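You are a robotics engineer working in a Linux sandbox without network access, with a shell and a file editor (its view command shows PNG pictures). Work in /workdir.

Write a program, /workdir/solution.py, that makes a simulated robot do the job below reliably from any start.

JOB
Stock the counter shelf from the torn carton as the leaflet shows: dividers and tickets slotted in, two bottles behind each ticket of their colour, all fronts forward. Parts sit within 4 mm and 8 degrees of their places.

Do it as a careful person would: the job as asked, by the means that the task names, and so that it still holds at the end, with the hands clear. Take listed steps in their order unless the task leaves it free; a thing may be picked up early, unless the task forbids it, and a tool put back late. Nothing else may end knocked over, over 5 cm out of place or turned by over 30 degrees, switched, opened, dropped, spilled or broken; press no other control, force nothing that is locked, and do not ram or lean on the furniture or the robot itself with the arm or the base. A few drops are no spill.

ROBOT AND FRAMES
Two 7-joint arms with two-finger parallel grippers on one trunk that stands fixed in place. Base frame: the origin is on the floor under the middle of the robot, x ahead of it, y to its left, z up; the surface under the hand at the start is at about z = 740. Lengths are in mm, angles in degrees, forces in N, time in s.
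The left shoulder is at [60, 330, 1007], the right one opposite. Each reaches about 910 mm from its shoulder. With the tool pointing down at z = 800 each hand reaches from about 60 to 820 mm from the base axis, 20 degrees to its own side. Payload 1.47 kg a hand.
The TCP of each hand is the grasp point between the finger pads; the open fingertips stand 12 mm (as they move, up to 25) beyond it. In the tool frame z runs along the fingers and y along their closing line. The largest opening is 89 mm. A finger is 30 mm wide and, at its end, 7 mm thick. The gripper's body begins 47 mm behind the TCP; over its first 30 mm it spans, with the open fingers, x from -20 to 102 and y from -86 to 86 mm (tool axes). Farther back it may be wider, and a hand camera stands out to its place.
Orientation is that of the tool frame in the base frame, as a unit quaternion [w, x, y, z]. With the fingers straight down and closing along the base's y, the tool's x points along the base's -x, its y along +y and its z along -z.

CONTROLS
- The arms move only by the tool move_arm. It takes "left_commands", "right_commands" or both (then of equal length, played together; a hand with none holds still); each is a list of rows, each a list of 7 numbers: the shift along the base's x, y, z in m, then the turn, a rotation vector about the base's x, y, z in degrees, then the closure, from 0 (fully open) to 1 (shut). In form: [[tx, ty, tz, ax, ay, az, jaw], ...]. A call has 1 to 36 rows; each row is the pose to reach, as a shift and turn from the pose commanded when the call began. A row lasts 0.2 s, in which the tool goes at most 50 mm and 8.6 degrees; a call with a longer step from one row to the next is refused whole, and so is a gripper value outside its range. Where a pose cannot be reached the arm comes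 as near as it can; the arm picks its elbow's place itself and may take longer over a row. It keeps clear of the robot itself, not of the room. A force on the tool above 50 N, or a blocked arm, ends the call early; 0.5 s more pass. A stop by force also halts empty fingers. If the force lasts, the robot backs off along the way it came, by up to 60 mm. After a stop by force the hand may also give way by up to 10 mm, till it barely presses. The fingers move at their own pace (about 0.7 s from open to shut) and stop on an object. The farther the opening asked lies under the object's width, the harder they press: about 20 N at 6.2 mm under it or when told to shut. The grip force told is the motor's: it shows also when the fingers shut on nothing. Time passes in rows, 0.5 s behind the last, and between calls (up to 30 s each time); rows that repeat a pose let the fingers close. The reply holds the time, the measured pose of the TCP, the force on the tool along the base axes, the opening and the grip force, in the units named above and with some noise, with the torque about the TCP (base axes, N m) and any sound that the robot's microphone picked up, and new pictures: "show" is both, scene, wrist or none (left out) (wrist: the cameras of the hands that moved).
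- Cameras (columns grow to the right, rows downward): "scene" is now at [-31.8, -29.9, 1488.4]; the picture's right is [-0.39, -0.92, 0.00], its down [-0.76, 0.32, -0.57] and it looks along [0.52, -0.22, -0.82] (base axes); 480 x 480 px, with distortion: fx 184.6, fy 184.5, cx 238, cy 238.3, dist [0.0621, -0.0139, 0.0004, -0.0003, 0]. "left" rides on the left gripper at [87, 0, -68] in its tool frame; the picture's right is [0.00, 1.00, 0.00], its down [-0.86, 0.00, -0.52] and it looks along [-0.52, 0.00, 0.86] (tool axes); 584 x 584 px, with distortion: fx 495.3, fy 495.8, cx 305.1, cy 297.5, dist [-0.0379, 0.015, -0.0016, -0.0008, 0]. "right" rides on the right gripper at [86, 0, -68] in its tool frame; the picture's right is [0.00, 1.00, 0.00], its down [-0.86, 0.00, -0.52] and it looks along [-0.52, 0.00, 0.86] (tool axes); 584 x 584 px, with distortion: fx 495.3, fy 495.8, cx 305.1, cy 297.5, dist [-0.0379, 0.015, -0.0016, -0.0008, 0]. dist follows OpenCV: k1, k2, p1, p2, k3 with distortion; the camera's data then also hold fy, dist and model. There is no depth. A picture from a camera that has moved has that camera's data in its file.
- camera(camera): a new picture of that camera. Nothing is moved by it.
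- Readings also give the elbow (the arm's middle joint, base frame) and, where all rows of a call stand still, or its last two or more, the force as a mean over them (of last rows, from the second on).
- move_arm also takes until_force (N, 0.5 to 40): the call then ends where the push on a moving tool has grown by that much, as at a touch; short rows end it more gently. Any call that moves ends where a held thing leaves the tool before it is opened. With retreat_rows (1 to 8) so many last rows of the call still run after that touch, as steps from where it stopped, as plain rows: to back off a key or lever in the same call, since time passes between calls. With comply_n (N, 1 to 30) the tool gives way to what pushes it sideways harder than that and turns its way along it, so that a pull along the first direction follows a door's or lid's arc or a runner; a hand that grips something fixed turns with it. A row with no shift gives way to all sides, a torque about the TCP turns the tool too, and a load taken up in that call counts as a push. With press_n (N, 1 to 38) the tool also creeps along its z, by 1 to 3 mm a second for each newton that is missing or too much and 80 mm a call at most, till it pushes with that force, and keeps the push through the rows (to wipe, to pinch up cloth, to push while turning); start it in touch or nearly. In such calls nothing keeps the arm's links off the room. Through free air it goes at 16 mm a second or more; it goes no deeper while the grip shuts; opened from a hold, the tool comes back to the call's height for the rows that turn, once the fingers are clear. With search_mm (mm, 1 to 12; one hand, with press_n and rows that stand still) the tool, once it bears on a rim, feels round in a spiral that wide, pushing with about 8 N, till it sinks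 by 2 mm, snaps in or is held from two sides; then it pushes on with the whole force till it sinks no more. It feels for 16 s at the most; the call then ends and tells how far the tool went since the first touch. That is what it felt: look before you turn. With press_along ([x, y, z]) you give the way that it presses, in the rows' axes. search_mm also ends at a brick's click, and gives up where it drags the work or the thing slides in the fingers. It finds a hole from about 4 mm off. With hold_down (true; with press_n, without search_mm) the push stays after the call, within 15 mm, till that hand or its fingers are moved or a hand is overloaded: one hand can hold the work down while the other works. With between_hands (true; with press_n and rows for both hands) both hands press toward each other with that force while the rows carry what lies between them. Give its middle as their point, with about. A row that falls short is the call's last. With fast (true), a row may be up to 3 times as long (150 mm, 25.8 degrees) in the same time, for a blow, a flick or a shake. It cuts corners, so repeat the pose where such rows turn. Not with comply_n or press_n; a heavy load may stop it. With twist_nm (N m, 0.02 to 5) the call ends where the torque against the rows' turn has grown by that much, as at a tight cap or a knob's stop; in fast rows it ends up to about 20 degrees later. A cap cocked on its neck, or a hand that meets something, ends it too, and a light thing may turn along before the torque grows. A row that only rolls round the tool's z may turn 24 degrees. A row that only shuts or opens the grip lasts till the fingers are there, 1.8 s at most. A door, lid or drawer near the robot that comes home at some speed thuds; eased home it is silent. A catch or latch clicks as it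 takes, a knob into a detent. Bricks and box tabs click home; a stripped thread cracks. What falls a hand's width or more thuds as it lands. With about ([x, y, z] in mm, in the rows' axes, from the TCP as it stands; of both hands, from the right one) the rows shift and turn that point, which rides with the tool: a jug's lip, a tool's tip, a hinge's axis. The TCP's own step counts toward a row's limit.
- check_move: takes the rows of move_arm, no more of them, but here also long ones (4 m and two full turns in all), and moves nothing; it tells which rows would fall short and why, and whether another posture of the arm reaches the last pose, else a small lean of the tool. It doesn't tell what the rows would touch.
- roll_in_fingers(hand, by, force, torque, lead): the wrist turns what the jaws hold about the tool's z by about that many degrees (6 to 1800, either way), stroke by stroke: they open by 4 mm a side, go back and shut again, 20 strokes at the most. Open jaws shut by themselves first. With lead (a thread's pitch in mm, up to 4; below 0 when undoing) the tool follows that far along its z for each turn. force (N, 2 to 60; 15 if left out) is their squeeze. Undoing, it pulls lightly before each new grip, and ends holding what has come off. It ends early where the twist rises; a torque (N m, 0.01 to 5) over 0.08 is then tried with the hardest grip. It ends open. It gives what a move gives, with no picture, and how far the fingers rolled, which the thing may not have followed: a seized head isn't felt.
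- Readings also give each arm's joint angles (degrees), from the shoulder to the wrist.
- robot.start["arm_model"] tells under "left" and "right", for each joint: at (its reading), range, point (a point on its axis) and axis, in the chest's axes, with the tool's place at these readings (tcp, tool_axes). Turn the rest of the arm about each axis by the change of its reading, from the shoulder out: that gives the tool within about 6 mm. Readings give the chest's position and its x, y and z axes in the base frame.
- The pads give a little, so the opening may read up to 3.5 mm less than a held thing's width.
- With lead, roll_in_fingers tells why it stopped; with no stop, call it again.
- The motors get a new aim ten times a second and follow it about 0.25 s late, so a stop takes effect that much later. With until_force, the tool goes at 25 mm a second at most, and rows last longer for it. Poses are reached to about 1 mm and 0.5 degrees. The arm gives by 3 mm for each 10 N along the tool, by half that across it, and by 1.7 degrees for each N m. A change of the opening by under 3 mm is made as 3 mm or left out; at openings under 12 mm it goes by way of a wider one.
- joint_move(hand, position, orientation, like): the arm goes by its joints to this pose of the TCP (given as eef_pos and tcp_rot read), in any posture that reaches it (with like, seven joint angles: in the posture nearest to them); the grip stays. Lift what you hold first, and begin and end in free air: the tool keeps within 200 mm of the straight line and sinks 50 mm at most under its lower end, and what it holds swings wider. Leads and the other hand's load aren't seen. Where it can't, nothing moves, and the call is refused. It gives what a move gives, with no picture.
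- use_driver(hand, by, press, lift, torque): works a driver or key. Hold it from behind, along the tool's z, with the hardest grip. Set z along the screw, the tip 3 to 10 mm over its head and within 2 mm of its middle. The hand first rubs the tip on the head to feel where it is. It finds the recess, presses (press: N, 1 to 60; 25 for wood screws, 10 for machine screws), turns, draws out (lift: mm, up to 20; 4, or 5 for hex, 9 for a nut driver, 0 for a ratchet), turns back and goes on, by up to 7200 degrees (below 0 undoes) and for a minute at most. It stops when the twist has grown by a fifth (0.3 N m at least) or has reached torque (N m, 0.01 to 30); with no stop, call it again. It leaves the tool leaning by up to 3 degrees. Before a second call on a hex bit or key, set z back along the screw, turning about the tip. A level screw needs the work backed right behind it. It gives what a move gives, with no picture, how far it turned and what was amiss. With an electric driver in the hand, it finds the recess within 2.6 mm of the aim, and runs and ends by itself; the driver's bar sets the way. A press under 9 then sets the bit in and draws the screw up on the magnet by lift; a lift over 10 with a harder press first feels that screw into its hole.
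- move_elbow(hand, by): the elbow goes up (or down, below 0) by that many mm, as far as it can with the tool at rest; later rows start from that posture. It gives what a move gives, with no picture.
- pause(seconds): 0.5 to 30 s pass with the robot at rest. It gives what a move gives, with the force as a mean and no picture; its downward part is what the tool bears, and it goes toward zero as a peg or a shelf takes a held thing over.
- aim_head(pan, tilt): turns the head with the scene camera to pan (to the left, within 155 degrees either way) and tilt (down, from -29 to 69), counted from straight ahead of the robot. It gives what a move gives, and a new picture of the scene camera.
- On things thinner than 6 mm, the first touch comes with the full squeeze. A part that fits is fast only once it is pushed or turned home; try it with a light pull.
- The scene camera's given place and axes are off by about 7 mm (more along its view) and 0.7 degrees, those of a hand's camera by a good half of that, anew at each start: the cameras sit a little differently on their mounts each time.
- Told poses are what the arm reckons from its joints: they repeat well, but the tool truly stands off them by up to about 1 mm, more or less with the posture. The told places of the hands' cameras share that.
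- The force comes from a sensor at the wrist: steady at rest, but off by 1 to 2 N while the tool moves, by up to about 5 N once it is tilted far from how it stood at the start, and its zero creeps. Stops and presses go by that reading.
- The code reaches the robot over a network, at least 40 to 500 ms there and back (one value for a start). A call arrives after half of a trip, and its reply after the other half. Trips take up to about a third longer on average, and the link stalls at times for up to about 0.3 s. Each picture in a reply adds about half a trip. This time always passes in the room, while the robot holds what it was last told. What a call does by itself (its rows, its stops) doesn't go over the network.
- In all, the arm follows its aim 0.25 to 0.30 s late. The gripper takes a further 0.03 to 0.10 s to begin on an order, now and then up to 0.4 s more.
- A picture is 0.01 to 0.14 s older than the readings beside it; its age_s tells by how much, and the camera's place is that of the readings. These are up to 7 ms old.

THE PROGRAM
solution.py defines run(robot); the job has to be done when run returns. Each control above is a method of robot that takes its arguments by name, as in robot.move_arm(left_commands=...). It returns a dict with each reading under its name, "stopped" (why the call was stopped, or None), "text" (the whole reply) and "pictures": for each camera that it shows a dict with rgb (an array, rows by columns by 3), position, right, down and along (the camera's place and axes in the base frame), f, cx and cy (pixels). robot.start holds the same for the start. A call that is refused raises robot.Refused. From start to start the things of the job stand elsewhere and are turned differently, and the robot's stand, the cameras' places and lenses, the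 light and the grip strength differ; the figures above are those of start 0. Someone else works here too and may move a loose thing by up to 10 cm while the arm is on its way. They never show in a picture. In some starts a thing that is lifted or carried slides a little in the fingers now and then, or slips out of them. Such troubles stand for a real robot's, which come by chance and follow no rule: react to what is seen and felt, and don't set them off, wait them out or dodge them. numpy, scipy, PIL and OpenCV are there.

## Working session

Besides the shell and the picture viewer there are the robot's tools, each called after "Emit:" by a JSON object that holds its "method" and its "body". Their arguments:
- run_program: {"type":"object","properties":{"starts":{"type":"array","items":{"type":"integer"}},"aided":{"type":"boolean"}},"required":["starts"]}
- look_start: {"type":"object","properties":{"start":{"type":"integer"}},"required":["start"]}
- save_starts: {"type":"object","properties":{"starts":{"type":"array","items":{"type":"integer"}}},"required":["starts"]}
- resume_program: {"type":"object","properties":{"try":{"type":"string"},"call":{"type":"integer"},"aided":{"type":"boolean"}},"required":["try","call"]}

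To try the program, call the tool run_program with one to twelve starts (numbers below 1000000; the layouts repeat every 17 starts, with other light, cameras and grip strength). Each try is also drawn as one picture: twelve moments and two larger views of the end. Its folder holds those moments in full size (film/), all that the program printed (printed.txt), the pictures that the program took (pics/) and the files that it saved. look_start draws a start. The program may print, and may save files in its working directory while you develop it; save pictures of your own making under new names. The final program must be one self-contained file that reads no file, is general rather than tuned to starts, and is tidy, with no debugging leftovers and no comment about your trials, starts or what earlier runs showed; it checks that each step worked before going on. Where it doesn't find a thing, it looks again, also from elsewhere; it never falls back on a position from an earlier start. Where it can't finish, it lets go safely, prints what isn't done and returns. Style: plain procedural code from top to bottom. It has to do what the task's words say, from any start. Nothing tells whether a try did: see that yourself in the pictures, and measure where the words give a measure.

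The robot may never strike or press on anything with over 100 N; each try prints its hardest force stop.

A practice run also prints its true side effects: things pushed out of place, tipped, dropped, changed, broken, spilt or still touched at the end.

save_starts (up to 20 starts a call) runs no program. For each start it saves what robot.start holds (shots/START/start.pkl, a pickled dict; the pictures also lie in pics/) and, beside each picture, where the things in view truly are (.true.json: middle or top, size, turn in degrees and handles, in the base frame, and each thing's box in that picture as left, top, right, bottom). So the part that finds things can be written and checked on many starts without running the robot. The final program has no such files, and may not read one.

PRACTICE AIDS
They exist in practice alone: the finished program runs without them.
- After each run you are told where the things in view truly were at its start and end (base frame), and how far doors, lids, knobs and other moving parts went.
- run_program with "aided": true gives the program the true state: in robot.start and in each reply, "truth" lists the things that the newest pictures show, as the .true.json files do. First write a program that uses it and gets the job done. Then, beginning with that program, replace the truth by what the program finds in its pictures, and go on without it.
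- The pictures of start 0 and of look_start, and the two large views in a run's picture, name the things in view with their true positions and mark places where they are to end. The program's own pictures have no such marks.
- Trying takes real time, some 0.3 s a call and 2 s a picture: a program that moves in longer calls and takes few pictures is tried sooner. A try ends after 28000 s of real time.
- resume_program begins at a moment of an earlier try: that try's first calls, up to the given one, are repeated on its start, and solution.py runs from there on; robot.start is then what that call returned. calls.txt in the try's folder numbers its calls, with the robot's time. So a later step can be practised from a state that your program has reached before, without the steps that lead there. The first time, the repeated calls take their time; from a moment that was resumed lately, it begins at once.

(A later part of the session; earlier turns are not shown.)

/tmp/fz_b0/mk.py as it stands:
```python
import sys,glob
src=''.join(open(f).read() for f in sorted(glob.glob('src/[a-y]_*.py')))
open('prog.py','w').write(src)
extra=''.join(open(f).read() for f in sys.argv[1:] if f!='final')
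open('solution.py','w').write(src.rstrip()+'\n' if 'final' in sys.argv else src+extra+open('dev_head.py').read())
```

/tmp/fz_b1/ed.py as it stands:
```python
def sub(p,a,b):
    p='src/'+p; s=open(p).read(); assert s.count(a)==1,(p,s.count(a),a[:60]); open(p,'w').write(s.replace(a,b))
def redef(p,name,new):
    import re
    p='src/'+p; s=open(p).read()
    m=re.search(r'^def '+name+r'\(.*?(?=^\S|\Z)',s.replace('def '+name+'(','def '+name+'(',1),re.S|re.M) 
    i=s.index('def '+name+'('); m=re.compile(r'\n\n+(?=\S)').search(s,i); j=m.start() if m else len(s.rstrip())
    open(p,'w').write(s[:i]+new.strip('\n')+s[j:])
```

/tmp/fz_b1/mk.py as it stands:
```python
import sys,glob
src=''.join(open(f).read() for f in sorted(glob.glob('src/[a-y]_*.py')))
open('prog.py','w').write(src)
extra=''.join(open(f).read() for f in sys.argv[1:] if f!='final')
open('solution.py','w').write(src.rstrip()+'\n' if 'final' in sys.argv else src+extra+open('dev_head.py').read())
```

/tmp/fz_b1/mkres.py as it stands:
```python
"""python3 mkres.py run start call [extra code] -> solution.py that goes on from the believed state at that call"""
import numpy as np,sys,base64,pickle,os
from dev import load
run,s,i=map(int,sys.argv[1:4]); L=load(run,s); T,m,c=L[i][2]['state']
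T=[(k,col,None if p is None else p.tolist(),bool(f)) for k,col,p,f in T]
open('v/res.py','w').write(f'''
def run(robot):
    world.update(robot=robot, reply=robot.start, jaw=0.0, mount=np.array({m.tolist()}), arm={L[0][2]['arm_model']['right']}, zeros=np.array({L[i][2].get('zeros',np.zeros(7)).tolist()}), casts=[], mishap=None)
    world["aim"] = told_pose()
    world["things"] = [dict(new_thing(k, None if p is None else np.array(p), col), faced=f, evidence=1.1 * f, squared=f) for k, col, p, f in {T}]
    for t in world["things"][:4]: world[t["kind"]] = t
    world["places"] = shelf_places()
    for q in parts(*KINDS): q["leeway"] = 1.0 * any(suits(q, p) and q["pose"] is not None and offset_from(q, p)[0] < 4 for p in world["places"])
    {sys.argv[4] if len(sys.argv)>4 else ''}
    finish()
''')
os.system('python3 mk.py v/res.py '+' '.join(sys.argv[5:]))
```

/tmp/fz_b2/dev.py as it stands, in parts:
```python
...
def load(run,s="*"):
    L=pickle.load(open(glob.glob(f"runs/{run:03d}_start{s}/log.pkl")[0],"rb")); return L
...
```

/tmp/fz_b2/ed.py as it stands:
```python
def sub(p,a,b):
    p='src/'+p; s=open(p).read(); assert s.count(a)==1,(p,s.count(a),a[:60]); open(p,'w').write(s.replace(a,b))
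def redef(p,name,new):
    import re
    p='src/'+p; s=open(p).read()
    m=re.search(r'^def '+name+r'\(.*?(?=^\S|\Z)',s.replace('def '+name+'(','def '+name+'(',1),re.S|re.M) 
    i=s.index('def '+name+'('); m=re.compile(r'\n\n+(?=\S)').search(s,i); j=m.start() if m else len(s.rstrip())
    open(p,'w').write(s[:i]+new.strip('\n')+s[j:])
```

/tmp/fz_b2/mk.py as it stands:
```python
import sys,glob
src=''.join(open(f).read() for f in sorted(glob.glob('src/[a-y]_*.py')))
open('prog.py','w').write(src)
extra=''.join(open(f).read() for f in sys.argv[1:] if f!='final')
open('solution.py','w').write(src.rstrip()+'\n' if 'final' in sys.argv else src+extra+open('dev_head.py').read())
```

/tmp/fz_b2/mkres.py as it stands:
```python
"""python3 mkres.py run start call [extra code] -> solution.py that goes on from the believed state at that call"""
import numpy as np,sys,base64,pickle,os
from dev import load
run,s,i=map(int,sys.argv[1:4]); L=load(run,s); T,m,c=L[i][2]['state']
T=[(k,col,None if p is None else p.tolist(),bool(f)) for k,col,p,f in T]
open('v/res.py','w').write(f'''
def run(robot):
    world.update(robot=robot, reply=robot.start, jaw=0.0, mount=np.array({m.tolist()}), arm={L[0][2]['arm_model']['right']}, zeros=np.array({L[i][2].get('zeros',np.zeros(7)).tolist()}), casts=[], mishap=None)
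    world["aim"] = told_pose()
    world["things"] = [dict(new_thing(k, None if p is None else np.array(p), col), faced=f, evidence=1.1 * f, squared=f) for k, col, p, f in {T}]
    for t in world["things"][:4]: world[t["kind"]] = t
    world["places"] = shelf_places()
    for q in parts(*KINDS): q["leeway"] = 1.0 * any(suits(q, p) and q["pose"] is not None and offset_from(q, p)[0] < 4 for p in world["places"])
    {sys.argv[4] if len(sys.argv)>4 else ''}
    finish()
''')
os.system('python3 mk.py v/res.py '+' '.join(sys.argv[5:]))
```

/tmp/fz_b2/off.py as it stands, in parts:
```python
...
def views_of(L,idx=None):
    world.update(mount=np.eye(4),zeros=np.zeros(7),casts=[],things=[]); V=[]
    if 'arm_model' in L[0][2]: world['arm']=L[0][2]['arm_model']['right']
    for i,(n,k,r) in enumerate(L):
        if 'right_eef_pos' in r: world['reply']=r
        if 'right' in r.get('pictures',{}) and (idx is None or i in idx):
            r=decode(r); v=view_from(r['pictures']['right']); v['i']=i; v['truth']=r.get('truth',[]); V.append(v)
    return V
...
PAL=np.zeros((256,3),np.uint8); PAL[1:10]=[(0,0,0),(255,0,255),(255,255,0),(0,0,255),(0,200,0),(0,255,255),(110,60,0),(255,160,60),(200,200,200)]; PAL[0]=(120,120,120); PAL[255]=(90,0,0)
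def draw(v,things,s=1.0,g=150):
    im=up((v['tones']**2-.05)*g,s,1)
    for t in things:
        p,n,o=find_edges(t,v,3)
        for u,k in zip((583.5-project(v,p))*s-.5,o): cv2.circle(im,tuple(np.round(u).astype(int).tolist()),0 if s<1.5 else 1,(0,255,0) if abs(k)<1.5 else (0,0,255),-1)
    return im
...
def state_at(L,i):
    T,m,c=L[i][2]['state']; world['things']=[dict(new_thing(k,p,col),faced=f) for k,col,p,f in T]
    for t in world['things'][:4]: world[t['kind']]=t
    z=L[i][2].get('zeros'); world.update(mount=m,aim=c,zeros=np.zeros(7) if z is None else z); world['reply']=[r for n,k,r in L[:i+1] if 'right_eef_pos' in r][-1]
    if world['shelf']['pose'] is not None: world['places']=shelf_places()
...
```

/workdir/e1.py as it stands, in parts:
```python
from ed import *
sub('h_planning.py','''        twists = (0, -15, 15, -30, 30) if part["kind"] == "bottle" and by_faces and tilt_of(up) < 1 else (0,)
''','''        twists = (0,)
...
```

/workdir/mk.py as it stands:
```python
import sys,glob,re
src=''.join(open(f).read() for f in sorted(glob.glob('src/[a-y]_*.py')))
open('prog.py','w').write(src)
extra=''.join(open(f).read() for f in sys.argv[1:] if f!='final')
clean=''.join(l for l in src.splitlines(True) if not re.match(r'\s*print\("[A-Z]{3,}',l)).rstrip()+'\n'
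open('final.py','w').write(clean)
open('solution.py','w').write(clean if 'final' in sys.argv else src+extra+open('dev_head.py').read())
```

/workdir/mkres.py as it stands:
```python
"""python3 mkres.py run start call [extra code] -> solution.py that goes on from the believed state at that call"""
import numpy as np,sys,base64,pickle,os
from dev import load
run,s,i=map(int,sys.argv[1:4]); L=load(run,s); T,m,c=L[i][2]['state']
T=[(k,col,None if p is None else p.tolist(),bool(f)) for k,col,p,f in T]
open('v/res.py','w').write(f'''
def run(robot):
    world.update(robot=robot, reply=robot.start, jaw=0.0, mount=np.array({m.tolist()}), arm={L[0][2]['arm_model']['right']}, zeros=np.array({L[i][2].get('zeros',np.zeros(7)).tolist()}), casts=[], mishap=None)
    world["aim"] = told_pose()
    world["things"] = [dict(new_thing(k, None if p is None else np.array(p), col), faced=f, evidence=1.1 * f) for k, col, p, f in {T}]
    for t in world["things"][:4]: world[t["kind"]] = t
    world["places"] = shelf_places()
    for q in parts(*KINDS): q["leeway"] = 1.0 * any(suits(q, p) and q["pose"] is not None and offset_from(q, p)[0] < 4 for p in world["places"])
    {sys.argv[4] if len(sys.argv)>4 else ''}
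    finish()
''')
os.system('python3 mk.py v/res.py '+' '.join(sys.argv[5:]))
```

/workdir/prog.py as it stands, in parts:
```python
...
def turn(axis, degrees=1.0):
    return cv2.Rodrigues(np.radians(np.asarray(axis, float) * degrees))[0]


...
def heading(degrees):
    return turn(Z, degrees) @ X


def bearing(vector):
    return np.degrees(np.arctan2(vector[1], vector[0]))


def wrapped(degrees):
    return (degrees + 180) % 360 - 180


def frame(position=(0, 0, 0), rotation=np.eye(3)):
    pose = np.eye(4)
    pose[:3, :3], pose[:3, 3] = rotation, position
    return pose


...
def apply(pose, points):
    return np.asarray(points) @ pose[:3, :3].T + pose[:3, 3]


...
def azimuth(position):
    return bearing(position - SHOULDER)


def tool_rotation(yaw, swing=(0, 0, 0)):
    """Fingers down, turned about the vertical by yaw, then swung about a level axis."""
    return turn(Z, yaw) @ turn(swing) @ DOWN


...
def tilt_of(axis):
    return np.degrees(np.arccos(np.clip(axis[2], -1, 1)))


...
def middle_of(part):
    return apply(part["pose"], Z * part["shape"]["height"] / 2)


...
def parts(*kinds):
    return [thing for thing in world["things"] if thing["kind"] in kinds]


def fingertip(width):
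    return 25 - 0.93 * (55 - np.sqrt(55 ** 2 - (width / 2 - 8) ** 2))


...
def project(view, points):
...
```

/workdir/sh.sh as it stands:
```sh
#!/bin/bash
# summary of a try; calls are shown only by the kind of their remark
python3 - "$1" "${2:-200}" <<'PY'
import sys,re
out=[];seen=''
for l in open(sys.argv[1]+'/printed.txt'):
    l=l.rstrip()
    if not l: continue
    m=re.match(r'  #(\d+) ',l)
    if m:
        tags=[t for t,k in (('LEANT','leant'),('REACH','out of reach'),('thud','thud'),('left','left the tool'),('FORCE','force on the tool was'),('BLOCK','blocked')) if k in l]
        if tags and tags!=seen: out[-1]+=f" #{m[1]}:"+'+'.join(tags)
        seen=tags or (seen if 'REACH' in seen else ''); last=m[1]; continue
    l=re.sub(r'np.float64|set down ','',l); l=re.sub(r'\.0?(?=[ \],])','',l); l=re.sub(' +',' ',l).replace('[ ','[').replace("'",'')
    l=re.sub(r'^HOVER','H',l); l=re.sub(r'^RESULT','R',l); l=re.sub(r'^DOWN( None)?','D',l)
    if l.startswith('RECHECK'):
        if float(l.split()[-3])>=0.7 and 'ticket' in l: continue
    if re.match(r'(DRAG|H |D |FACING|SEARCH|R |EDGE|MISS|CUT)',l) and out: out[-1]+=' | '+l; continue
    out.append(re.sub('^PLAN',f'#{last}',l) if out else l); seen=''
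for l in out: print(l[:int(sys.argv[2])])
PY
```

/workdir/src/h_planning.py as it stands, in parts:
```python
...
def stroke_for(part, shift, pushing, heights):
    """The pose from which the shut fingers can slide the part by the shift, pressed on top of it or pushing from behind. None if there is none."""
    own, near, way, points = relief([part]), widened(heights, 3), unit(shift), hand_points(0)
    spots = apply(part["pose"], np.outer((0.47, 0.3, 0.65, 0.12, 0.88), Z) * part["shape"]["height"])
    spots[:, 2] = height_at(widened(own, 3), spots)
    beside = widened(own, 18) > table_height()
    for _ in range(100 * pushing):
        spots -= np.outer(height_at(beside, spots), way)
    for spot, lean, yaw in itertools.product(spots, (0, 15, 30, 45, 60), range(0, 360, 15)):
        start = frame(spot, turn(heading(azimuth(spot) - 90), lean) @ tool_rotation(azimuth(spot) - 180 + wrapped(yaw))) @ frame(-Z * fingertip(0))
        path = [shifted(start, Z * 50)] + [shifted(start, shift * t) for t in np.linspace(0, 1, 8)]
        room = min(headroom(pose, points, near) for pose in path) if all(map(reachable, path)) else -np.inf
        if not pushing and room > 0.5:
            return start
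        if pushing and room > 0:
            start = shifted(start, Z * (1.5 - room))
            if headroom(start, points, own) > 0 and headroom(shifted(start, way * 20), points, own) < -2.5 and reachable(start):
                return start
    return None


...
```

View /workdir/v/a.png

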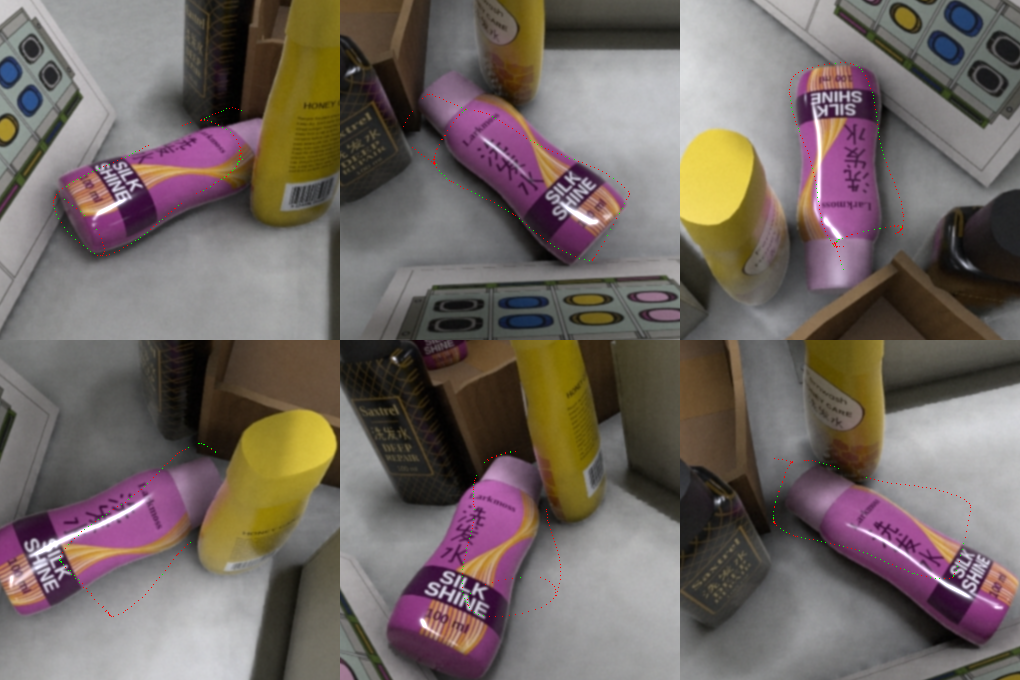

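```bash
cd /workdir && python3 - <<'EOF'
from ed import *
sub('h_planning.py','''        start = frame(spot, turn(heading(azimuth(spot) - 90), lean) @ tool_rotation(azimuth(spot) - 180 + wrapped(yaw))) @ frame(-Z * fingertip(0))
''','''        rotation = turn(heading(azimuth(spot) - 90), lean) @ tool_rotation(azimuth(spot) - 180 + wrapped(yaw))
        lowest = np.r_[-np.tanh(8 * rotation[2, :2]) * (14, 7), fingertip(0)]
        start = frame(spot, rotation) @ frame(-lowest)
''')
EOF
python3 mkres.py 33 139 565 '[b for b in parts("bottle") if is_loose(b)][0]["setbacks"] = 1; globals()["MOST_TRIES"] = 10'
```

```text
(no output)
```

Emit:
{"method": "resume_program", "body": {"try": "033_start139", "call": 565}}

```text
start 139: the program ran to its end; ended at 2429 s after 296 calls; force stops 0; side effects: none; picture: runs/035_start139/film.png
truly, at the start (base frame, mm): shelf divider middle [585.0, 150.0, 777.0], turned -90.0 degrees; shelf divider middle [585.0, 108.0, 777.0], turned -90.0 degrees; shelf divider middle [585.0, 66.0, 777.0], turned -90.0 degrees; shelf ticket middle [560.0, -22.0, 769.0], turned -90.0 degrees; travel shampoo middle [558.0, -586.0, 812.0], turned -175.0 degrees; travel shampoo middle [574.0, -661.0, 812.0], turned -46.0 degrees; shelf ticket middle [660.0, -22.0, 769.0], turned -90.0 degrees; travel shampoo middle [821.0, -508.0, 807.0], turned -74.0 degrees; travel shampoo middle [734.0, -220.0, 807.0], turned -45.0 degrees; shelf ticket middle [510.0, -22.0, 769.0], turned -90.0 degrees; travel shampoo middle [382.0, -657.0, 807.0], turned 174.0 degrees; travel shampoo middle [704.0, -398.0, 807.0], turned -82.0 degrees; shelf ticket middle [610.0, -22.0, 769.0], turned -90.0 degrees; travel shampoo middle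 [676.0, -647.0, 812.0], turned 79.0 degrees; travel shampoo middle [415.0, -547.0, 807.0], turned 176.0 degrees
truly, at the end (base frame, mm): shelf divider middle [566.0, -320.0, 799.0], turned -90.0 degrees; shelf divider middle [565.0, -250.0, 799.0], turned -90.0 degrees; shelf divider middle [566.0, -180.0, 799.0], turned -90.0 degrees; shelf ticket middle [489.0, -144.0, 781.0], turned -90.0 degrees; travel shampoo middle [587.0, -143.0, 837.0], turned -85.0 degrees; travel shampoo middle [543.0, -145.0, 837.0], turned -83.0 degrees; shelf ticket middle [489.0, -215.0, 781.0], turned -90.0 degrees; travel shampoo middle [377.0, -220.0, 755.0], turned -135.0 degrees; travel shampoo middle [588.0, -215.0, 837.0], turned -90.0 degrees; shelf ticket middle [489.0, -285.0, 781.0], turned -90.0 degrees; travel shampoo middle [543.0, -285.0, 837.0], turned -90.0 degrees; travel shampoo middle [587.0, -285.0, 837.0], turned -90.0 degrees; shelf ticket middle [489.0, -355.0, 781.0], turned -90.0 degrees; travel shampoo middle [542.0, -355.0, 837.0], turned -89.0 degrees
```

```bash
cd /workdir; ./sh.sh runs/035_start139 200; grep -A7 "^DRAG" runs/035_start139/printed.txt | cut -c1-150 | sed 's/ j\[[^]]*\]//' | head -60
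```

```text
NOPLAN bottle yellow [902 -567 755] 7 | DRAG [876 -545 799] 45 [-54 -10 0] False | R None
STOCK [(bottle, yellow, ([892, -558, 754], 92))]
NOPLAN bottle yellow [892 -558 755] 67 | DRAG [859 -521 801] 30 [-122 44 0] False | R None
STOCK [(bottle, yellow, ([896, -540, 754], 92))]
NOPLAN bottle yellow [895 -541 755] 125 | DRAG [886 -538 799] 45 [-113 -20 0] False | R None
STOCK [(bottle, yellow, ([896, -537, 754], 91))]
NOPLAN bottle yellow [896 -537 755] 182 | DRAG [886 -532 799] 45 [-96 -115 0] False | R None
STOCK [(bottle, yellow, None)]
STOCK [(bottle, yellow, ([838, -616, 753], 89))]
#277 bottle yellow False 134 [0 -15 34] lean 33 35 72 72 [327 -172 755] | H 0.88 | D touch 0.4 | R False [185.5 101.3]
Not done: yellow bottle is not in its place.
CPU 114
DRAG [ 876. -545.  799.] 45 [-54. -10.   0.] False
  #7 t1648.7 move_ [804.9, -499.3, 919.1] w0.0 F[-0.8, 0.7, -0.8]  
  #8 t1656.6 move_ [877.1, -545.1, 848.4] w0.0 F[-0.9, 0.9, -0.9]  
  #9 t1661.2 move_ [877.7, -545.2, 799.1] w0.0 F[-0.6, 0.5, 0.0]  ['stopped in row 20 (right hand): TOUCH']
  #10 t1664.4 move_ [822.7, -555.1, 781.5] w0.0 F[0.7, 0.8, 2.4]  
  #11 t1667.9 move_ [822.7, -554.3, 979.5] w0.0 F[-1.0, 0.7, -0.9]  
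  #12 t1675.5 move_ [738.7, -657.7, 901.3] w88.9 F[-0.9, 0.7, -0.7]  
  #14 t1682.3 move_ [825.5, -563.6, 952.3] w88.9 F[-0.9, 0.8, -0.7]  
--
DRAG [ 859. -521.  801.] 30 [-122.   44.    0.] False
  #67 t1813.9 move_ [798.9, -490.8, 921.5] w0.0 F[-0.9, 0.7, -0.5]  
  #68 t1821.0 move_ [858.9, -519.4, 851.9] w0.0 F[-1.0, 0.9, -0.9]  
  #69 t1825.7 move_ [859.2, -519.4, 800.6] w0.0 F[-1.4, 0.9, 0.0]  ['stopped in row 20 (right hand): TOUCH']
  #70 t1831.9 move_ [740.6, -476.2, 769.0] w0.0 F[2.3, -0.6, 6.2]  
  #71 t1835.4 move_ [736.1, -475.9, 960.5] w0.0 F[-1.0, 0.8, -0.8]  
  #72 t1841.8 move_ [721.1, -641.2, 902.3] w88.9 F[-1.1, 0.7, -0.7]  
  #74 t1847.5 move_ [789.0, -509.2, 957.4] w88.9 F[-0.9, 0.8, -0.8]  
--
DRAG [ 886. -538.  799.] 45 [-113.  -20.    0.] False
  #125 t1968.7 move_ [796.2, -499.3, 925.2] w0.0 F[-1.2, 0.8, -0.7]  
  #126 t1976.1 move_ [886.5, -537.2, 848.2] w0.0 F[-1.4, 0.5, -0.8]  
  #127 t1980.5 move_ [886.5, -537.6, 797.8] w0.0 F[-1.1, 0.5, -0.1]  ['stopped in row 19 (right hand): TOUCH']
  #128 t1986.0 move_ [776.5, -555.9, 768.3] w0.0 F[2.7, 1.9, 6.3]  
  #129 t1989.4 move_ [772.7, -557.4, 959.7] w0.0 F[-1.0, 0.7, -0.7]  
  #130 t1996.8 move_ [722.2, -447.2, 912.1] w88.9 F[-0.9, 0.7, -0.5]  
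  #132 t2003.5 move_ [791.6, -555.4, 957.4] w88.9 F[-1.0, 0.9, -0.8]  
--
DRAG [ 886. -532.  799.] 45 [ -96. -115.    0.] False
  #182 t2126.7 move_ [797.0, -495.9, 924.6] w0.0 F[-1.3, 0.7, -0.4]  
  #183 t2134.4 move_ [887.0, -530.8, 847.9] w0.0 F[-1.3, 0.8, -0.7]  
  #184 t2139.1 move_ [887.1, -531.3, 797.7] w0.0 F[-0.9, 0.5, 0.1]  ['stopped in row 20 (right hand): TOUCH']
  #185 t2145.9 move_ [789.9, -646.4, 779.5] w0.0 F[-1.2, 0.7, -0.4]  
  #186 t2149.4 move_ [789.7, -646.1, 979.9] w0.0 F[-1.3, 0.6, -0.7]  
  #187 t2157.3 move_ [735.4, -539.8, 911.6] w88.9 F[-1.0, 0.6, -0.7]  
  #189 t2165.2 move_ [771.1, -658.0, 955.6] w88.9 F[-1.2, 0.8, -0.3]  
```

```bash
cd /workdir && python3 mk.py && grep -n "^MOST_TRIES" solution.py && grep -c "^def run" solution.py
```

```text
1664:MOST_TRIES = 24
2
```

Emit:
{"method": "run_program", "body": {"starts": [144,145,146,147,148,149]}}

```text
start 144: the program ran to its end; ended at 1047 s after 287 calls; force stops 0; side effects: none; picture: runs/036_start144/film.png
truly, at the start (base frame, mm): shelf divider middle [635.0, 150.0, 777.0], turned -90.0 degrees; shelf divider middle [635.0, 108.0, 777.0], turned -90.0 degrees; shelf divider middle [635.0, 66.0, 777.0], turned -90.0 degrees; shelf ticket middle [610.0, -22.0, 769.0], turned -90.0 degrees; travel shampoo middle [505.0, -276.0, 807.0], turned 32.0 degrees; travel shampoo middle [733.0, -649.0, 812.0], turned -150.0 degrees; shelf ticket middle [710.0, -22.0, 769.0], turned -90.0 degrees; travel shampoo middle [676.0, -499.0, 812.0], turned -23.0 degrees; travel shampoo middle [836.0, -529.0, 807.0], turned -145.0 degrees; shelf ticket middle [560.0, -22.0, 769.0], turned -90.0 degrees; travel shampoo middle [492.0, -394.0, 807.0], turned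 -92.0 degrees; travel shampoo middle [568.0, -650.0, 812.0], turned -77.0 degrees; shelf ticket middle [660.0, -22.0, 769.0], turned -90.0 degrees; travel shampoo middle [610.0, -778.0, 807.0], turned -128.0 degrees; travel shampoo middle [568.0, -533.0, 812.0], turned -160.0 degrees
truly, at the end (base frame, mm): shelf divider middle [478.0, -104.0, 746.0], turned 45.0 degrees; shelf divider middle [614.0, -250.0, 799.0], turned -90.0 degrees; shelf divider middle [615.0, -180.0, 799.0], turned -90.0 degrees; shelf ticket middle [610.0, -22.0, 769.0], turned -90.0 degrees; travel shampoo middle [505.0, -276.0, 807.0], turned 32.0 degrees; travel shampoo middle [733.0, -649.0, 812.0], turned -150.0 degrees; shelf ticket middle [710.0, -22.0, 769.0], turned -90.0 degrees; travel shampoo middle [676.0, -499.0, 812.0], turned -23.0 degrees; shelf ticket middle [560.0, -22.0, 769.0], turned -90.0 degrees; travel shampoo middle [492.0, -394.0, 807.0], turned -92.0 degrees; travel shampoo middle [568.0, -650.0, 812.0], turned -77.0 degrees; shelf ticket middle [660.0, -22.0, 769.0], turned -90.0 degrees; travel shampoo middle [610.0, -778.0, 807.0], turned -128.0 degrees; travel shampoo middle [568.0, -533.0, 812.0], turned -160.0 degrees; shelf leaflet middle [861.0, -192.0, 873.0], turned -100.0 degrees; torn carton middle [651.0, -574.0, 782.0], turned -90.0 degrees

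start 145: the program ran to its end; ended at 3240 s after 1200 calls; force stops 0; side effects: none; picture: runs/036_start145/film.png
truly, at the start (base frame, mm): shelf divider middle [635.0, 150.0, 777.0], turned -90.0 degrees; shelf divider middle [635.0, 108.0, 777.0], turned -90.0 degrees; shelf divider middle [635.0, 66.0, 777.0], turned -90.0 degrees; shelf ticket middle [610.0, -22.0, 769.0], turned -90.0 degrees; travel shampoo middle [566.0, -779.0, 807.0], turned -114.0 degrees; travel shampoo middle [667.0, -675.0, 812.0], turned -61.0 degrees; shelf ticket middle [710.0, -22.0, 769.0], turned -90.0 degrees; travel shampoo middle [746.0, -273.0, 807.0], turned 30.0 degrees; travel shampoo middle [520.0, -405.0, 807.0], turned 144.0 degrees; shelf ticket middle [560.0, -22.0, 769.0], turned -90.0 degrees; travel shampoo middle [789.0, -512.0, 807.0], turned 109.0 degrees; travel shampoo middle [889.0, -594.0, 807.0], turned -160.0 degrees; shelf ticket middle [660.0, -22.0, 769.0], turned -90.0 degrees; travel shampoo middle [711.0, -506.0, 812.0], turned -92.0 degrees; travel shampoo middle [418.0, -526.0, 807.0], turned -112.0 degrees
truly, at the end (base frame, mm): shelf divider middle [615.0, -319.0, 799.0], turned -90.0 degrees; shelf divider middle [616.0, -250.0, 799.0], turned -90.0 degrees; shelf divider middle [615.0, -180.0, 799.0], turned -90.0 degrees; shelf ticket middle [539.0, -145.0, 781.0], turned -90.0 degrees; travel shampoo middle [593.0, -145.0, 837.0], turned -90.0 degrees; travel shampoo middle [638.0, -144.0, 837.0], turned -89.0 degrees; shelf ticket middle [539.0, -215.0, 781.0], turned -90.0 degrees; travel shampoo middle [638.0, -215.0, 837.0], turned -91.0 degrees; travel shampoo middle [592.0, -215.0, 837.0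], turned -92.0 degrees; shelf ticket middle [539.0, -284.0, 781.0], turned -90.0 degrees; travel shampoo middle [638.0, -283.0, 837.0], turned -90.0 degrees; travel shampoo middle [593.0, -285.0, 837.0], turned -90.0 degrees; shelf ticket middle [539.0, -355.0, 781.0], turned -90.0 degrees; travel shampoo middle [638.0, -355.0, 837.0], turned -91.0 degrees; travel shampoo middle [593.0, -354.0, 837.0], turned -92.0 degrees; torn carton middle [650.0, -574.0, 782.0], turned -90.0 degrees

start 146: the program ran to its end; ended at 2249 s after 792 calls; force stops 0; side effects: none; picture: runs/036_start146/film.png
truly, at the start (base frame, mm): shelf divider middle [635.0, 100.0, 777.0], turned -90.0 degrees; shelf divider middle [635.0, 58.0, 777.0], turned -90.0 degrees; shelf divider middle [635.0, 16.0, 777.0], turned -90.0 degrees; shelf ticket middle [610.0, -72.0, 769.0], turned -90.0 degrees; travel shampoo middle [751.0, -333.0, 807.0], turned -89.0 degrees; travel shampoo middle [511.0, -481.0, 807.0], turned -42.0 degrees; shelf ticket middle [710.0, -72.0, 769.0], turned -90.0 degrees; travel shampoo middle [694.0, -628.0, 812.0], turned -131.0 degrees; travel shampoo middle [548.0, -817.0, 807.0], turned 11.0 degrees; shelf ticket middle [560.0, -72.0, 769.0], turned -90.0 degrees; travel shampoo middle [792.0, -554.0, 807.0], turned -80.0 degrees; travel shampoo middle [433.0, -623.0, 807.0], turned 76.0 degrees; shelf ticket middle [660.0, -72.0, 769.0], turned -90.0 degrees; travel shampoo middle [619.0, -554.0, 812.0], turned -21.0 degrees
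truly, at the end (base frame, mm): shelf divider middle [615.0, -369.0, 799.0], turned -90.0 degrees; shelf divider middle [616.0, -299.0, 799.0], turned -90.0 degrees; shelf divider middle [615.0, -229.0, 799.0], turned -90.0 degrees; shelf ticket middle [539.0, -195.0, 781.0], turned -90.0 degrees; travel shampoo middle [638.0, -194.0, 837.0], turned -90.0 degrees; travel shampoo middle [592.0, -195.0, 837.0], turned -92.0 degrees; shelf ticket middle [539.0, -264.0, 781.0], turned -90.0 degrees; travel shampoo middle [638.0, -264.0, 837.0], turned -95.0 degrees; travel shampoo middle [592.0, -265.0, 837.0], turned -91.0 degrees; shelf ticket middle [539.0, -335.0, 781.0], turned -90.0 degrees; travel shampoo middle [593.0, -335.0, 837.0], turned -91.0 degrees; travel shampoo middle [638.0, -335.0, 837.0], turned -90.0 degrees; shelf ticket middle [539.0, -405.0, 781.0], turned -90.0 degrees; travel shampoo middle [638.0, -404.0, 837.0], turned -90.0 degrees; travel shampoo middle [592.0, -404.0, 837.0], turned -89.0 degrees; torn carton middle [651.0, -624.0, 782.0], turned -90.0 degrees

start 147: the program ran to its end; ended at 1388 s after 458 calls; force stops 0; side effects: none; picture: runs/036_start147/film.png
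truly, at the start (base frame, mm): shelf divider middle [585.0, 150.0, 777.0], turned -90.0 degrees; shelf divider middle [585.0, 108.0, 777.0], turned -90.0 degrees; shelf divider middle [585.0, 66.0, 777.0], turned -90.0 degrees; shelf ticket middle [560.0, -22.0, 769.0], turned -90.0 degrees; travel shampoo middle [341.0, -268.0, 807.0], turned 6.0 degrees; travel shampoo middle [805.0, -474.0, 807.0], turned 2.0 degrees; shelf ticket middle [660.0, -22.0, 769.0], turned -90.0 degrees; travel shampoo middle [303.0, -568.0, 807.0], turned -20.0 degrees; travel shampoo middle [395.0, -526.0, 807.0], turned 178.0 degrees; shelf ticket middle [510.0, -22.0, 769.0], turned -90.0 degrees; travel shampoo middle [681.0, -647.0, 812.0], turned 4.0 degrees; travel shampoo middle [674.0, -482.0, 812.0], turned -56.0 degrees; shelf ticket middle [610.0, -22.0, 769.0], turned -90.0 degrees; travel shampoo middle [700.0, -414.0, 807.0], turned 15.0 degrees; travel shampoo middle [429.0, -194.0, 807.0], turned -134.0 degrees
truly, at the end (base frame, mm): shelf divider middle [566.0, -320.0, 799.0], turned -90.0 degrees; shelf divider middle [566.0, -250.0, 799.0], turned -90.0 degrees; shelf divider middle [565.0, -180.0, 799.0], turned -90.0 degrees; shelf ticket middle [489.0, -145.0, 781.0], turned -90.0 degrees; travel shampoo middle [589.0, -144.0, 837.0], turned -90.0 degrees; travel shampoo middle [542.0, -146.0, 837.0], turned -89.0 degrees; shelf ticket middle [489.0, -215.0, 781.0], turned -89.0 degrees; travel shampoo middle [542.0, -216.0, 837.0], turned -91.0 degrees; travel shampoo middle [589.0, -215.0, 837.0], turned -90.0 degrees; shelf ticket middle [489.0, -284.0, 781.0], turned -90.0 degrees; travel shampoo middle [543.0, -284.0, 837.0], turned -91.0 degrees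; travel shampoo middle [589.0, -284.0, 837.0], turned -90.0 degrees; shelf ticket middle [489.0, -355.0, 781.0], turned -90.0 degrees; travel shampoo middle [590.0, -355.0, 837.0], turned -91.0 degrees; travel shampoo middle [543.0, -354.0, 837.0], turned -90.0 degrees; torn carton middle [601.0, -574.0, 782.0], turned -90.0 degrees

start 148: the program ran to its end; ended at 1239 s after 430 calls; force stops 0; side effects: none; picture: runs/036_start148/film.png
truly, at the start (base frame, mm): shelf divider middle [585.0, 150.0, 777.0], turned -90.0 degrees; shelf divider middle [585.0, 108.0, 777.0], turned -90.0 degrees; shelf divider middle [585.0, 66.0, 777.0], turned -90.0 degrees; shelf ticket middle [560.0, -22.0, 769.0], turned -90.0 degrees; travel shampoo middle [750.0, -560.0, 807.0], turned 172.0 degrees; travel shampoo middle [382.0, -310.0, 807.0], turned 89.0 degrees; shelf ticket middle [660.0, -22.0, 769.0], turned -90.0 degrees; travel shampoo middle [716.0, -372.0, 807.0], turned -21.0 degrees; travel shampoo middle [527.0, -489.0, 812.0], turned -20.0 degrees; shelf ticket middle [510.0, -22.0, 769.0], turned -90.0 degrees; travel shampoo middle [508.0, -783.0, 807.0], turned -131.0 degrees; travel shampoo middle [776.0, -484.0, 807.0], turned -135.0 degrees; shelf ticket middle [610.0, -22.0, 769.0], turned -90.0 degrees; travel shampoo middle [661.0, -655.0, 812.0], turned -161.0 degrees; travel shampoo middle [695.0, -204.0, 807.0], turned 69.0 degrees
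truly, at the end (base frame, mm): shelf divider middle [565.0, -320.0, 799.0], turned -90.0 degrees; shelf divider middle [564.0, -249.0, 799.0], turned -90.0 degrees; shelf divider middle [566.0, -180.0, 799.0], turned -90.0 degrees; shelf ticket middle [489.0, -144.0, 781.0], turned -90.0 degrees; travel shampoo middle [542.0, -145.0, 837.0], turned -90.0 degrees; travel shampoo middle [587.0, -145.0, 837.0], turned -90.0 degrees; shelf ticket middle [489.0, -215.0, 781.0], turned -89.0 degrees; travel shampoo middle [587.0, -216.0, 837.0], turned -91.0 degrees; travel shampoo middle [544.0, -214.0, 837.0], turned -88.0 degrees; shelf ticket middle [490.0, -284.0, 782.0], turned -90.0 degrees; travel shampoo middle [543.0, -284.0, 837.0], turned -90.0 degrees; travel shampoo middle [587.0, -284.0, 837.0], turned -89.0 degrees; shelf ticket middle [489.0, -355.0, 781.0], turned -90.0 degrees; travel shampoo middle [542.0, -354.0, 837.0], turned -89.0 degrees; travel shampoo middle [587.0, -355.0, 837.0], turned -89.0 degrees; torn carton middle [601.0, -574.0, 782.0], turned -90.0 degrees

start 149: the program ran to its end; ended at 1350 s after 442 calls; force stops 0; side effects: none; picture: runs/036_start149/film.png
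truly, at the start (base frame, mm): shelf divider middle [585.0, 200.0, 777.0], turned -90.0 degrees; shelf divider middle [585.0, 158.0, 777.0], turned -90.0 degrees; shelf divider middle [585.0, 116.0, 777.0], turned -90.0 degrees; shelf ticket middle [560.0, 28.0, 769.0], turned -90.0 degrees; travel shampoo middle [314.0, -384.0, 807.0], turned 7.0 degrees; travel shampoo middle [712.0, -482.0, 812.0], turned -32.0 degrees; shelf ticket middle [660.0, 28.0, 769.0], turned -90.0 degrees; travel shampoo middle [626.0, -597.0, 812.0], turned -166.0 degrees; travel shampoo middle [583.0, -435.0, 812.0], turned 134.0 degrees; shelf ticket middle [510.0, 28.0, 769.0], turned -90.0 degrees; travel shampoo middle [540.0, -586.0, 812.0], turned 172.0 degrees; travel shampoo middle [709.0, -583.0, 812.0], turned 15.0 degrees; shelf ticket middle [610.0, 28.0, 769.0], turned -90.0 degrees; travel shampoo middle [704.0, -307.0, 807.0], turned -42.0 degrees; travel shampoo middle [319.0, -561.0, 807.0], turned 85.0 degrees
truly, at the end (base frame, mm): shelf divider middle [565.0, -270.0, 799.0], turned -90.0 degrees; shelf divider middle [565.0, -200.0, 799.0], turned -90.0 degrees; shelf divider middle [565.0, -130.0, 799.0], turned -90.0 degrees; shelf ticket middle [489.0, -94.0, 781.0], turned -89.0 degrees; travel shampoo middle [588.0, -95.0, 837.0], turned -90.0 degrees; travel shampoo middle [542.0, -96.0, 837.0], turned -90.0 degrees; shelf ticket middle [489.0, -165.0, 781.0], turned -89.0 degrees; travel shampoo middle [543.0, -165.0, 837.0], turned -87.0 degrees; travel shampoo middle [587.0, -166.0, 837.0], turned -89.0 degrees; shelf ticket middle [489.0, -235.0, 781.0], turned -90.0 degrees; travel shampoo middle [587.0, -236.0, 837.0], turned -90.0 degrees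; travel shampoo middle [543.0, -236.0, 837.0], turned -90.0 degrees; shelf ticket middle [489.0, -304.0, 781.0], turned -90.0 degrees; travel shampoo middle [588.0, -306.0, 837.0], turned -90.0 degrees; travel shampoo middle [543.0, -305.0, 837.0], turned -91.0 degrees; torn carton middle [630.0, -520.0, 782.0], turned -90.0 degrees
```

```bash
cd /workdir; ./sh.sh runs/036_start144 190 | uniq -c | cut -c5-; echo; ./sh.sh runs/036_start145 170 | grep -E "lost|MISS|NOPLAN|DRAG|STOCK|RECHECK|FORCE|BLOCK|REACH|thud|put back|missed|CPU|Not done| False"
```

```text
  1 CAL 14 0.88 [0 -0.06 -0.07 0.01 -0.03 0.07 -0 ] [615.2 -251.8 739.6] [636 48.2 739.6]
  1 #66 divider None True 0 [0 0 43] lean 0 0 24 24 [615 -182 770] | H 0.89 | D touch 0.2 | R True [0.5 0.3]
  1 #87 divider None True 0.3 [-1 0 43] lean 5 5 24 24 [615 -252 770] | H 0.93 | D touch 3.1 | SEARCH None 2.5 | R True [1.1 0.6]
  1 #109 divider None True 3.1 [-3 0 42] lean 15 15 24 24 [615 -322 770] | H 0.92 #115:thud+left | R lost
  1 RECHECK bottle black 0.89 1.9 0.2
  1 STOCK [(divider, None, ([615, -184, 798], 5))]
  1 NOPLAN divider None [614 -186 799] 162
  1 NOPLAN divider None [614 -187 799] 168
  1 NOPLAN divider None [614 -187 799] 174
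  1 NOPLAN divider None [614 -187 799] 180
  1 NOPLAN divider None [614 -187 799] 186
  1 NOPLAN divider None [614 -187 799] 192
  1 NOPLAN divider None [614 -186 799] 198
  1 NOPLAN divider None [614 -187 799] 204
  1 NOPLAN divider None [614 -186 799] 210
  1 NOPLAN divider None [614 -186 799] 216
  1 NOPLAN divider None [614 -186 799] 222
  1 NOPLAN divider None [614 -186 799] 228
  1 NOPLAN divider None [614 -186 799] 234
  1 NOPLAN divider None [614 -187 799] 240
  1 NOPLAN divider None [614 -186 799] 246
  1 NOPLAN divider None [614 -187 799] 252
  1 NOPLAN divider None [614 -187 799] 258
  1 NOPLAN divider None [614 -186 799] 264
  1 NOPLAN divider None [614 -187 799] 270
  1 NOPLAN divider None [614 -187 799] 276
  1 NOPLAN divider None [614 -187 799] 282
  1 NOPLAN divider None [614 -186 799] 288
  1 Not done: a divider is not in its place.
  1 Not done: pink ticket is not in its place.
  1 Not done: yellow ticket is not in its place.
  1 Not done: blue ticket is not in its place.
  1 Not done: black ticket is not in its place.
  1 Not done: pink bottle is not in its place.
  1 Not done: yellow bottle is not in its place.
  1 Not done: blue bottle is not in its place.
  1 Not done: black bottle is not in its place.
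  1 Not done: pink bottle is not in its place.
  1 Not done: yellow bottle is not in its place.
  1 Not done: blue bottle is not in its place.
  1 Not done: black bottle is not in its place.
  1 CPU 353

#196 ticket blue True 0 [0 -0 46] lean 1 0 24 24 [539 -284 760] | H 0.81 #202:thud+left | R lost
STOCK [(ticket, blue, ([466, -252, 742], 90))]
#253 bottle yellow False 8.1 [0 0 115] lean 0 0 50 50 [400 -420 740] | H 0.67 | D touch -0.3 | R True
#273 ticket blue False 115.3 [7 -26 21] lean 40 50 51 62 [560 -42 774] | H 0.88 | EDGE -0.8 | D 0.9 | R True [265.1 90 ]
#289 ticket blue False 39.3 [23 0 39] lean 30 60 24 24 [600 67 748] | H 0.84 | D touch 4.5 | SEARCH None 4.2 | R True [356.6 89.7]
#366 bottle yellow True 0.4 [0 0 100] lean 0 0 51 51 [638 -214 770] | H 0.74 #372:left | R lost
STOCK [(bottle, yellow, ([769, -249, 755], 90))]
STOCK [(bottle, yellow, ([770, -247, 758], 90))]
STOCK [(bottle, yellow, ([770, -248, 759], 92))]
STOCK [(bottle, yellow, ([773, -247, 759], 89))]
STOCK [(bottle, yellow, ([784, -232, 758], 93))]
STOCK [(bottle, yellow, ([737, -300, 759], 93))]
STOCK [(bottle, yellow, ([751, -277, 755], 92))]
#696 bottle yellow False 92.8 [0 14 99] lean 4 5 62 62 [347 -92 756] | H 0.88 #702:thud+left | R lost
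STOCK [(bottle, yellow, ([397, -129, 761], 92))]
#749 bottle yellow False 60.8 [0 21 82] lean 47 45 69 69 [380 -120 740] | H 0.78 | D touch 0.2 | R True [276.4 89 ]
#763 bottle yellow True 0.4 [0 0 100] lean 0 0 51 51 [638 -214 770] | H 0.68 #769:left | R lost
STOCK [(bottle, yellow, ([384, -112, 807], 0))]
#836 bottle blue False 24.4 [5 0 121] lean 25 25 50 50 [440 -640 740] | H 0.64 | D touch 31.5 | R True [412.2 93.5]
#857 bottle blue False 64.5 [10 0 94] lean 55 55 62 62 [340 -640 740] | H 0.71 | D touch 2.1 | R True [463.1 63.3]
#872 bottle blue True 0 [0 0 100] lean 0 0 51 51 [638 -284 770] | H 0.63 #878:thud+left | R lost
STOCK [(bottle, blue, ([440, -644, 808], 0))]
#945 bottle black True 0 [0 0 100] lean 0 0 51 51 [638 -354 770] | H 0.73 #952:left | R lost
STOCK [(bottle, black, ([702, -505, 813], 0))]
#1077 bottle blue True 18.8 [0 0 108] lean 0 0 51 38 [582 -284 770] | H 0.72 #1083:thud+left | R lost
STOCK [(bottle, blue, ([348, -593, 807], 0))]
CPU 365
```

View /workdir/runs/036_start144/film.png

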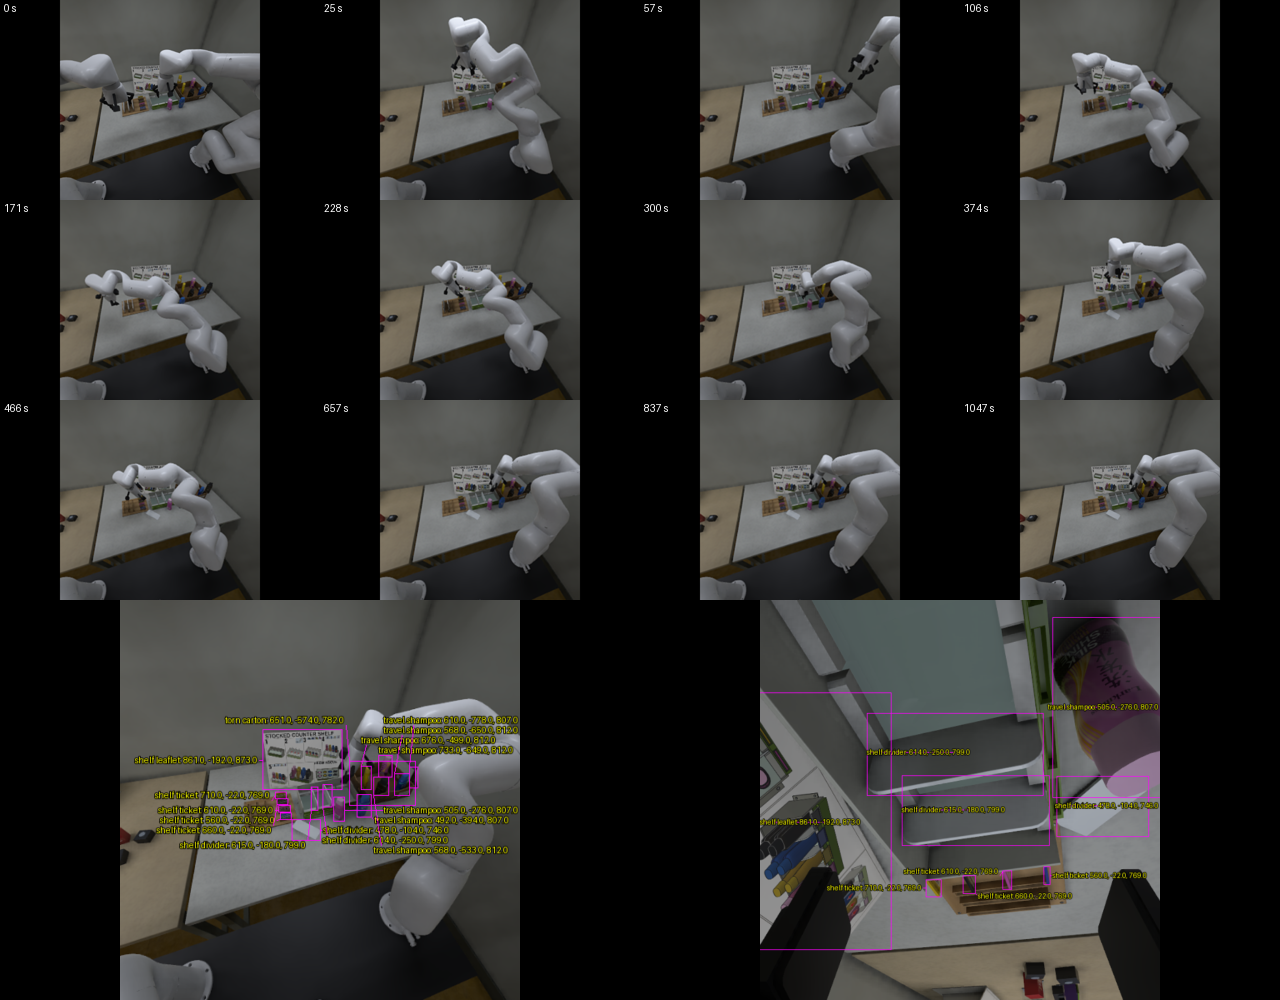

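```bash
cd /workdir && grep -n "STOCK\|PLAN" runs/036_start145/printed.txt | sed -n 14,22p | cut -c1-90; cat > t75.py <<'EOF'
from off import *
L=load(36,145); cams=[i for i,(n,k,r) in enumerate(L) if n=='camera']
def yb(i): return [t for t in L[i][2]['state'][0] if t[0]=='bottle' and t[1]=='yellow'] 
last=None
for i in range(372,700):
    if 'state' not in L[i][2]: continue
    d=[None if t[2] is None else (apply(t[2],Z*67.5).round().tolist(),round(bearing(t[2][:3,2])),round(t[2][2,1],2)) for t in yb(i)]
    if d!=last: print(i,d)
    last=d
EOF
python3 t75.py
```

```text
253:PLAN ticket black True 0.0 [ 0.  0. 46.] lean 0 0 24 24 [ 539. -354.  760.]
272:PLAN bottle pink True 2.6 [ -1.   0. 107.] lean 5 5 51 51 [ 638. -144.  770.]
289:PLAN bottle yellow True 0.4 [  0.   0. 100.] lean 0 0 51 51 [ 638. -214.  770.]
319:STOCK [('bottle', 'yellow', ([769.0, -249.0, 755.0], 90))]
345:STOCK [('bottle', 'yellow', ([770.0, -247.0, 758.0], 90))]
370:STOCK [('bottle', 'yellow', ([770.0, -248.0, 759.0], 92))]
395:STOCK [('bottle', 'yellow', ([773.0, -247.0, 759.0], 89))]
420:STOCK [('bottle', 'yellow', ([784.0, -232.0, 758.0], 93))]
445:STOCK [('bottle', 'yellow', ([737.0, -300.0, 759.0], 93))]
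372 [([746.0, -273.0, 808.0], 0, np.float64(0.0)), ([400.0, -419.0, 808.0], 0, np.float64(0.0))]
373 [([751.0, -272.0, 1006.0], -174, np.float64(-0.06)), ([400.0, -419.0, 808.0], 0, np.float64(0.0))]
375 [None, ([400.0, -419.0, 808.0], 0, np.float64(0.0))]
415 [([769.0, -249.0, 755.0], -118, np.float64(-0.99)), ([400.0, -419.0, 808.0], 0, np.float64(0.0))]
421 [None, ([400.0, -419.0, 808.0], 0, np.float64(0.0))]
462 [([770.0, -247.0, 758.0], -119, np.float64(-0.93)), ([400.0, -419.0, 808.0], 0, np.float64(0.0))]
468 [None, ([400.0, -419.0, 808.0], 0, np.float64(0.0))]
508 [([770.0, -248.0, 759.0], -118, np.float64(-0.93)), ([400.0, -419.0, 808.0], 0, np.float64(0.0))]
514 [None, ([400.0, -419.0, 808.0], 0, np.float64(0.0))]
554 [([773.0, -247.0, 759.0], -119, np.float64(-0.78)), ([400.0, -419.0, 808.0], 0, np.float64(0.0))]
560 [None, ([400.0, -419.0, 808.0], 0, np.float64(0.0))]
600 [([784.0, -232.0, 758.0], -120, np.float64(0.77)), ([400.0, -419.0, 808.0], 0, np.float64(0.0))]
606 [None, ([400.0, -419.0, 808.0], 0, np.float64(0.0))]
646 [([737.0, -300.0, 759.0], 52, np.float64(0.83)), ([400.0, -419.0, 808.0], 0, np.float64(0.0))]
652 [None, ([400.0, -419.0, 808.0], 0, np.float64(0.0))]
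692 [([751.0, -277.0, 755.0], 50, np.float64(1.0)), ([400.0, -419.0, 808.0], 0, np.float64(0.0))]
```

```bash
cd /workdir && cat > t76.py <<'EOF'
from off import *
L=load(36,145); cams=[i for i,(n,k,r) in enumerate(L) if n=='camera']
V=views_of(L,cams[:28:7]+[416,418,420,378,380,382]); ims=[]; state_at(L,416); p=[b for b in parts('bottle') if tilt_of(b['pose'][:3,2])>45][0]; P0=p['pose']
for v in V[4:]:
    im=draw(v,[p],1.0); u=np.clip(np.round(583-project(v,middle_of(p))).astype(int),150,434); ims.append(im[u[1]-150:u[1]+150,u[0]-150:u[0]+150])
    if v['i']<400: ims.append((PAL[v['cues']][::-1,::-1,::-1])[u[1]-150:u[1]+150,u[0]-150:u[0]+150])
cv2.imwrite('v/a.png',np.vstack([np.hstack(ims[0:6:2]),np.hstack(ims[1:6:2]),np.hstack(ims[6:])]))
EOF
python3 t76.py
```

```text
(no output)
```

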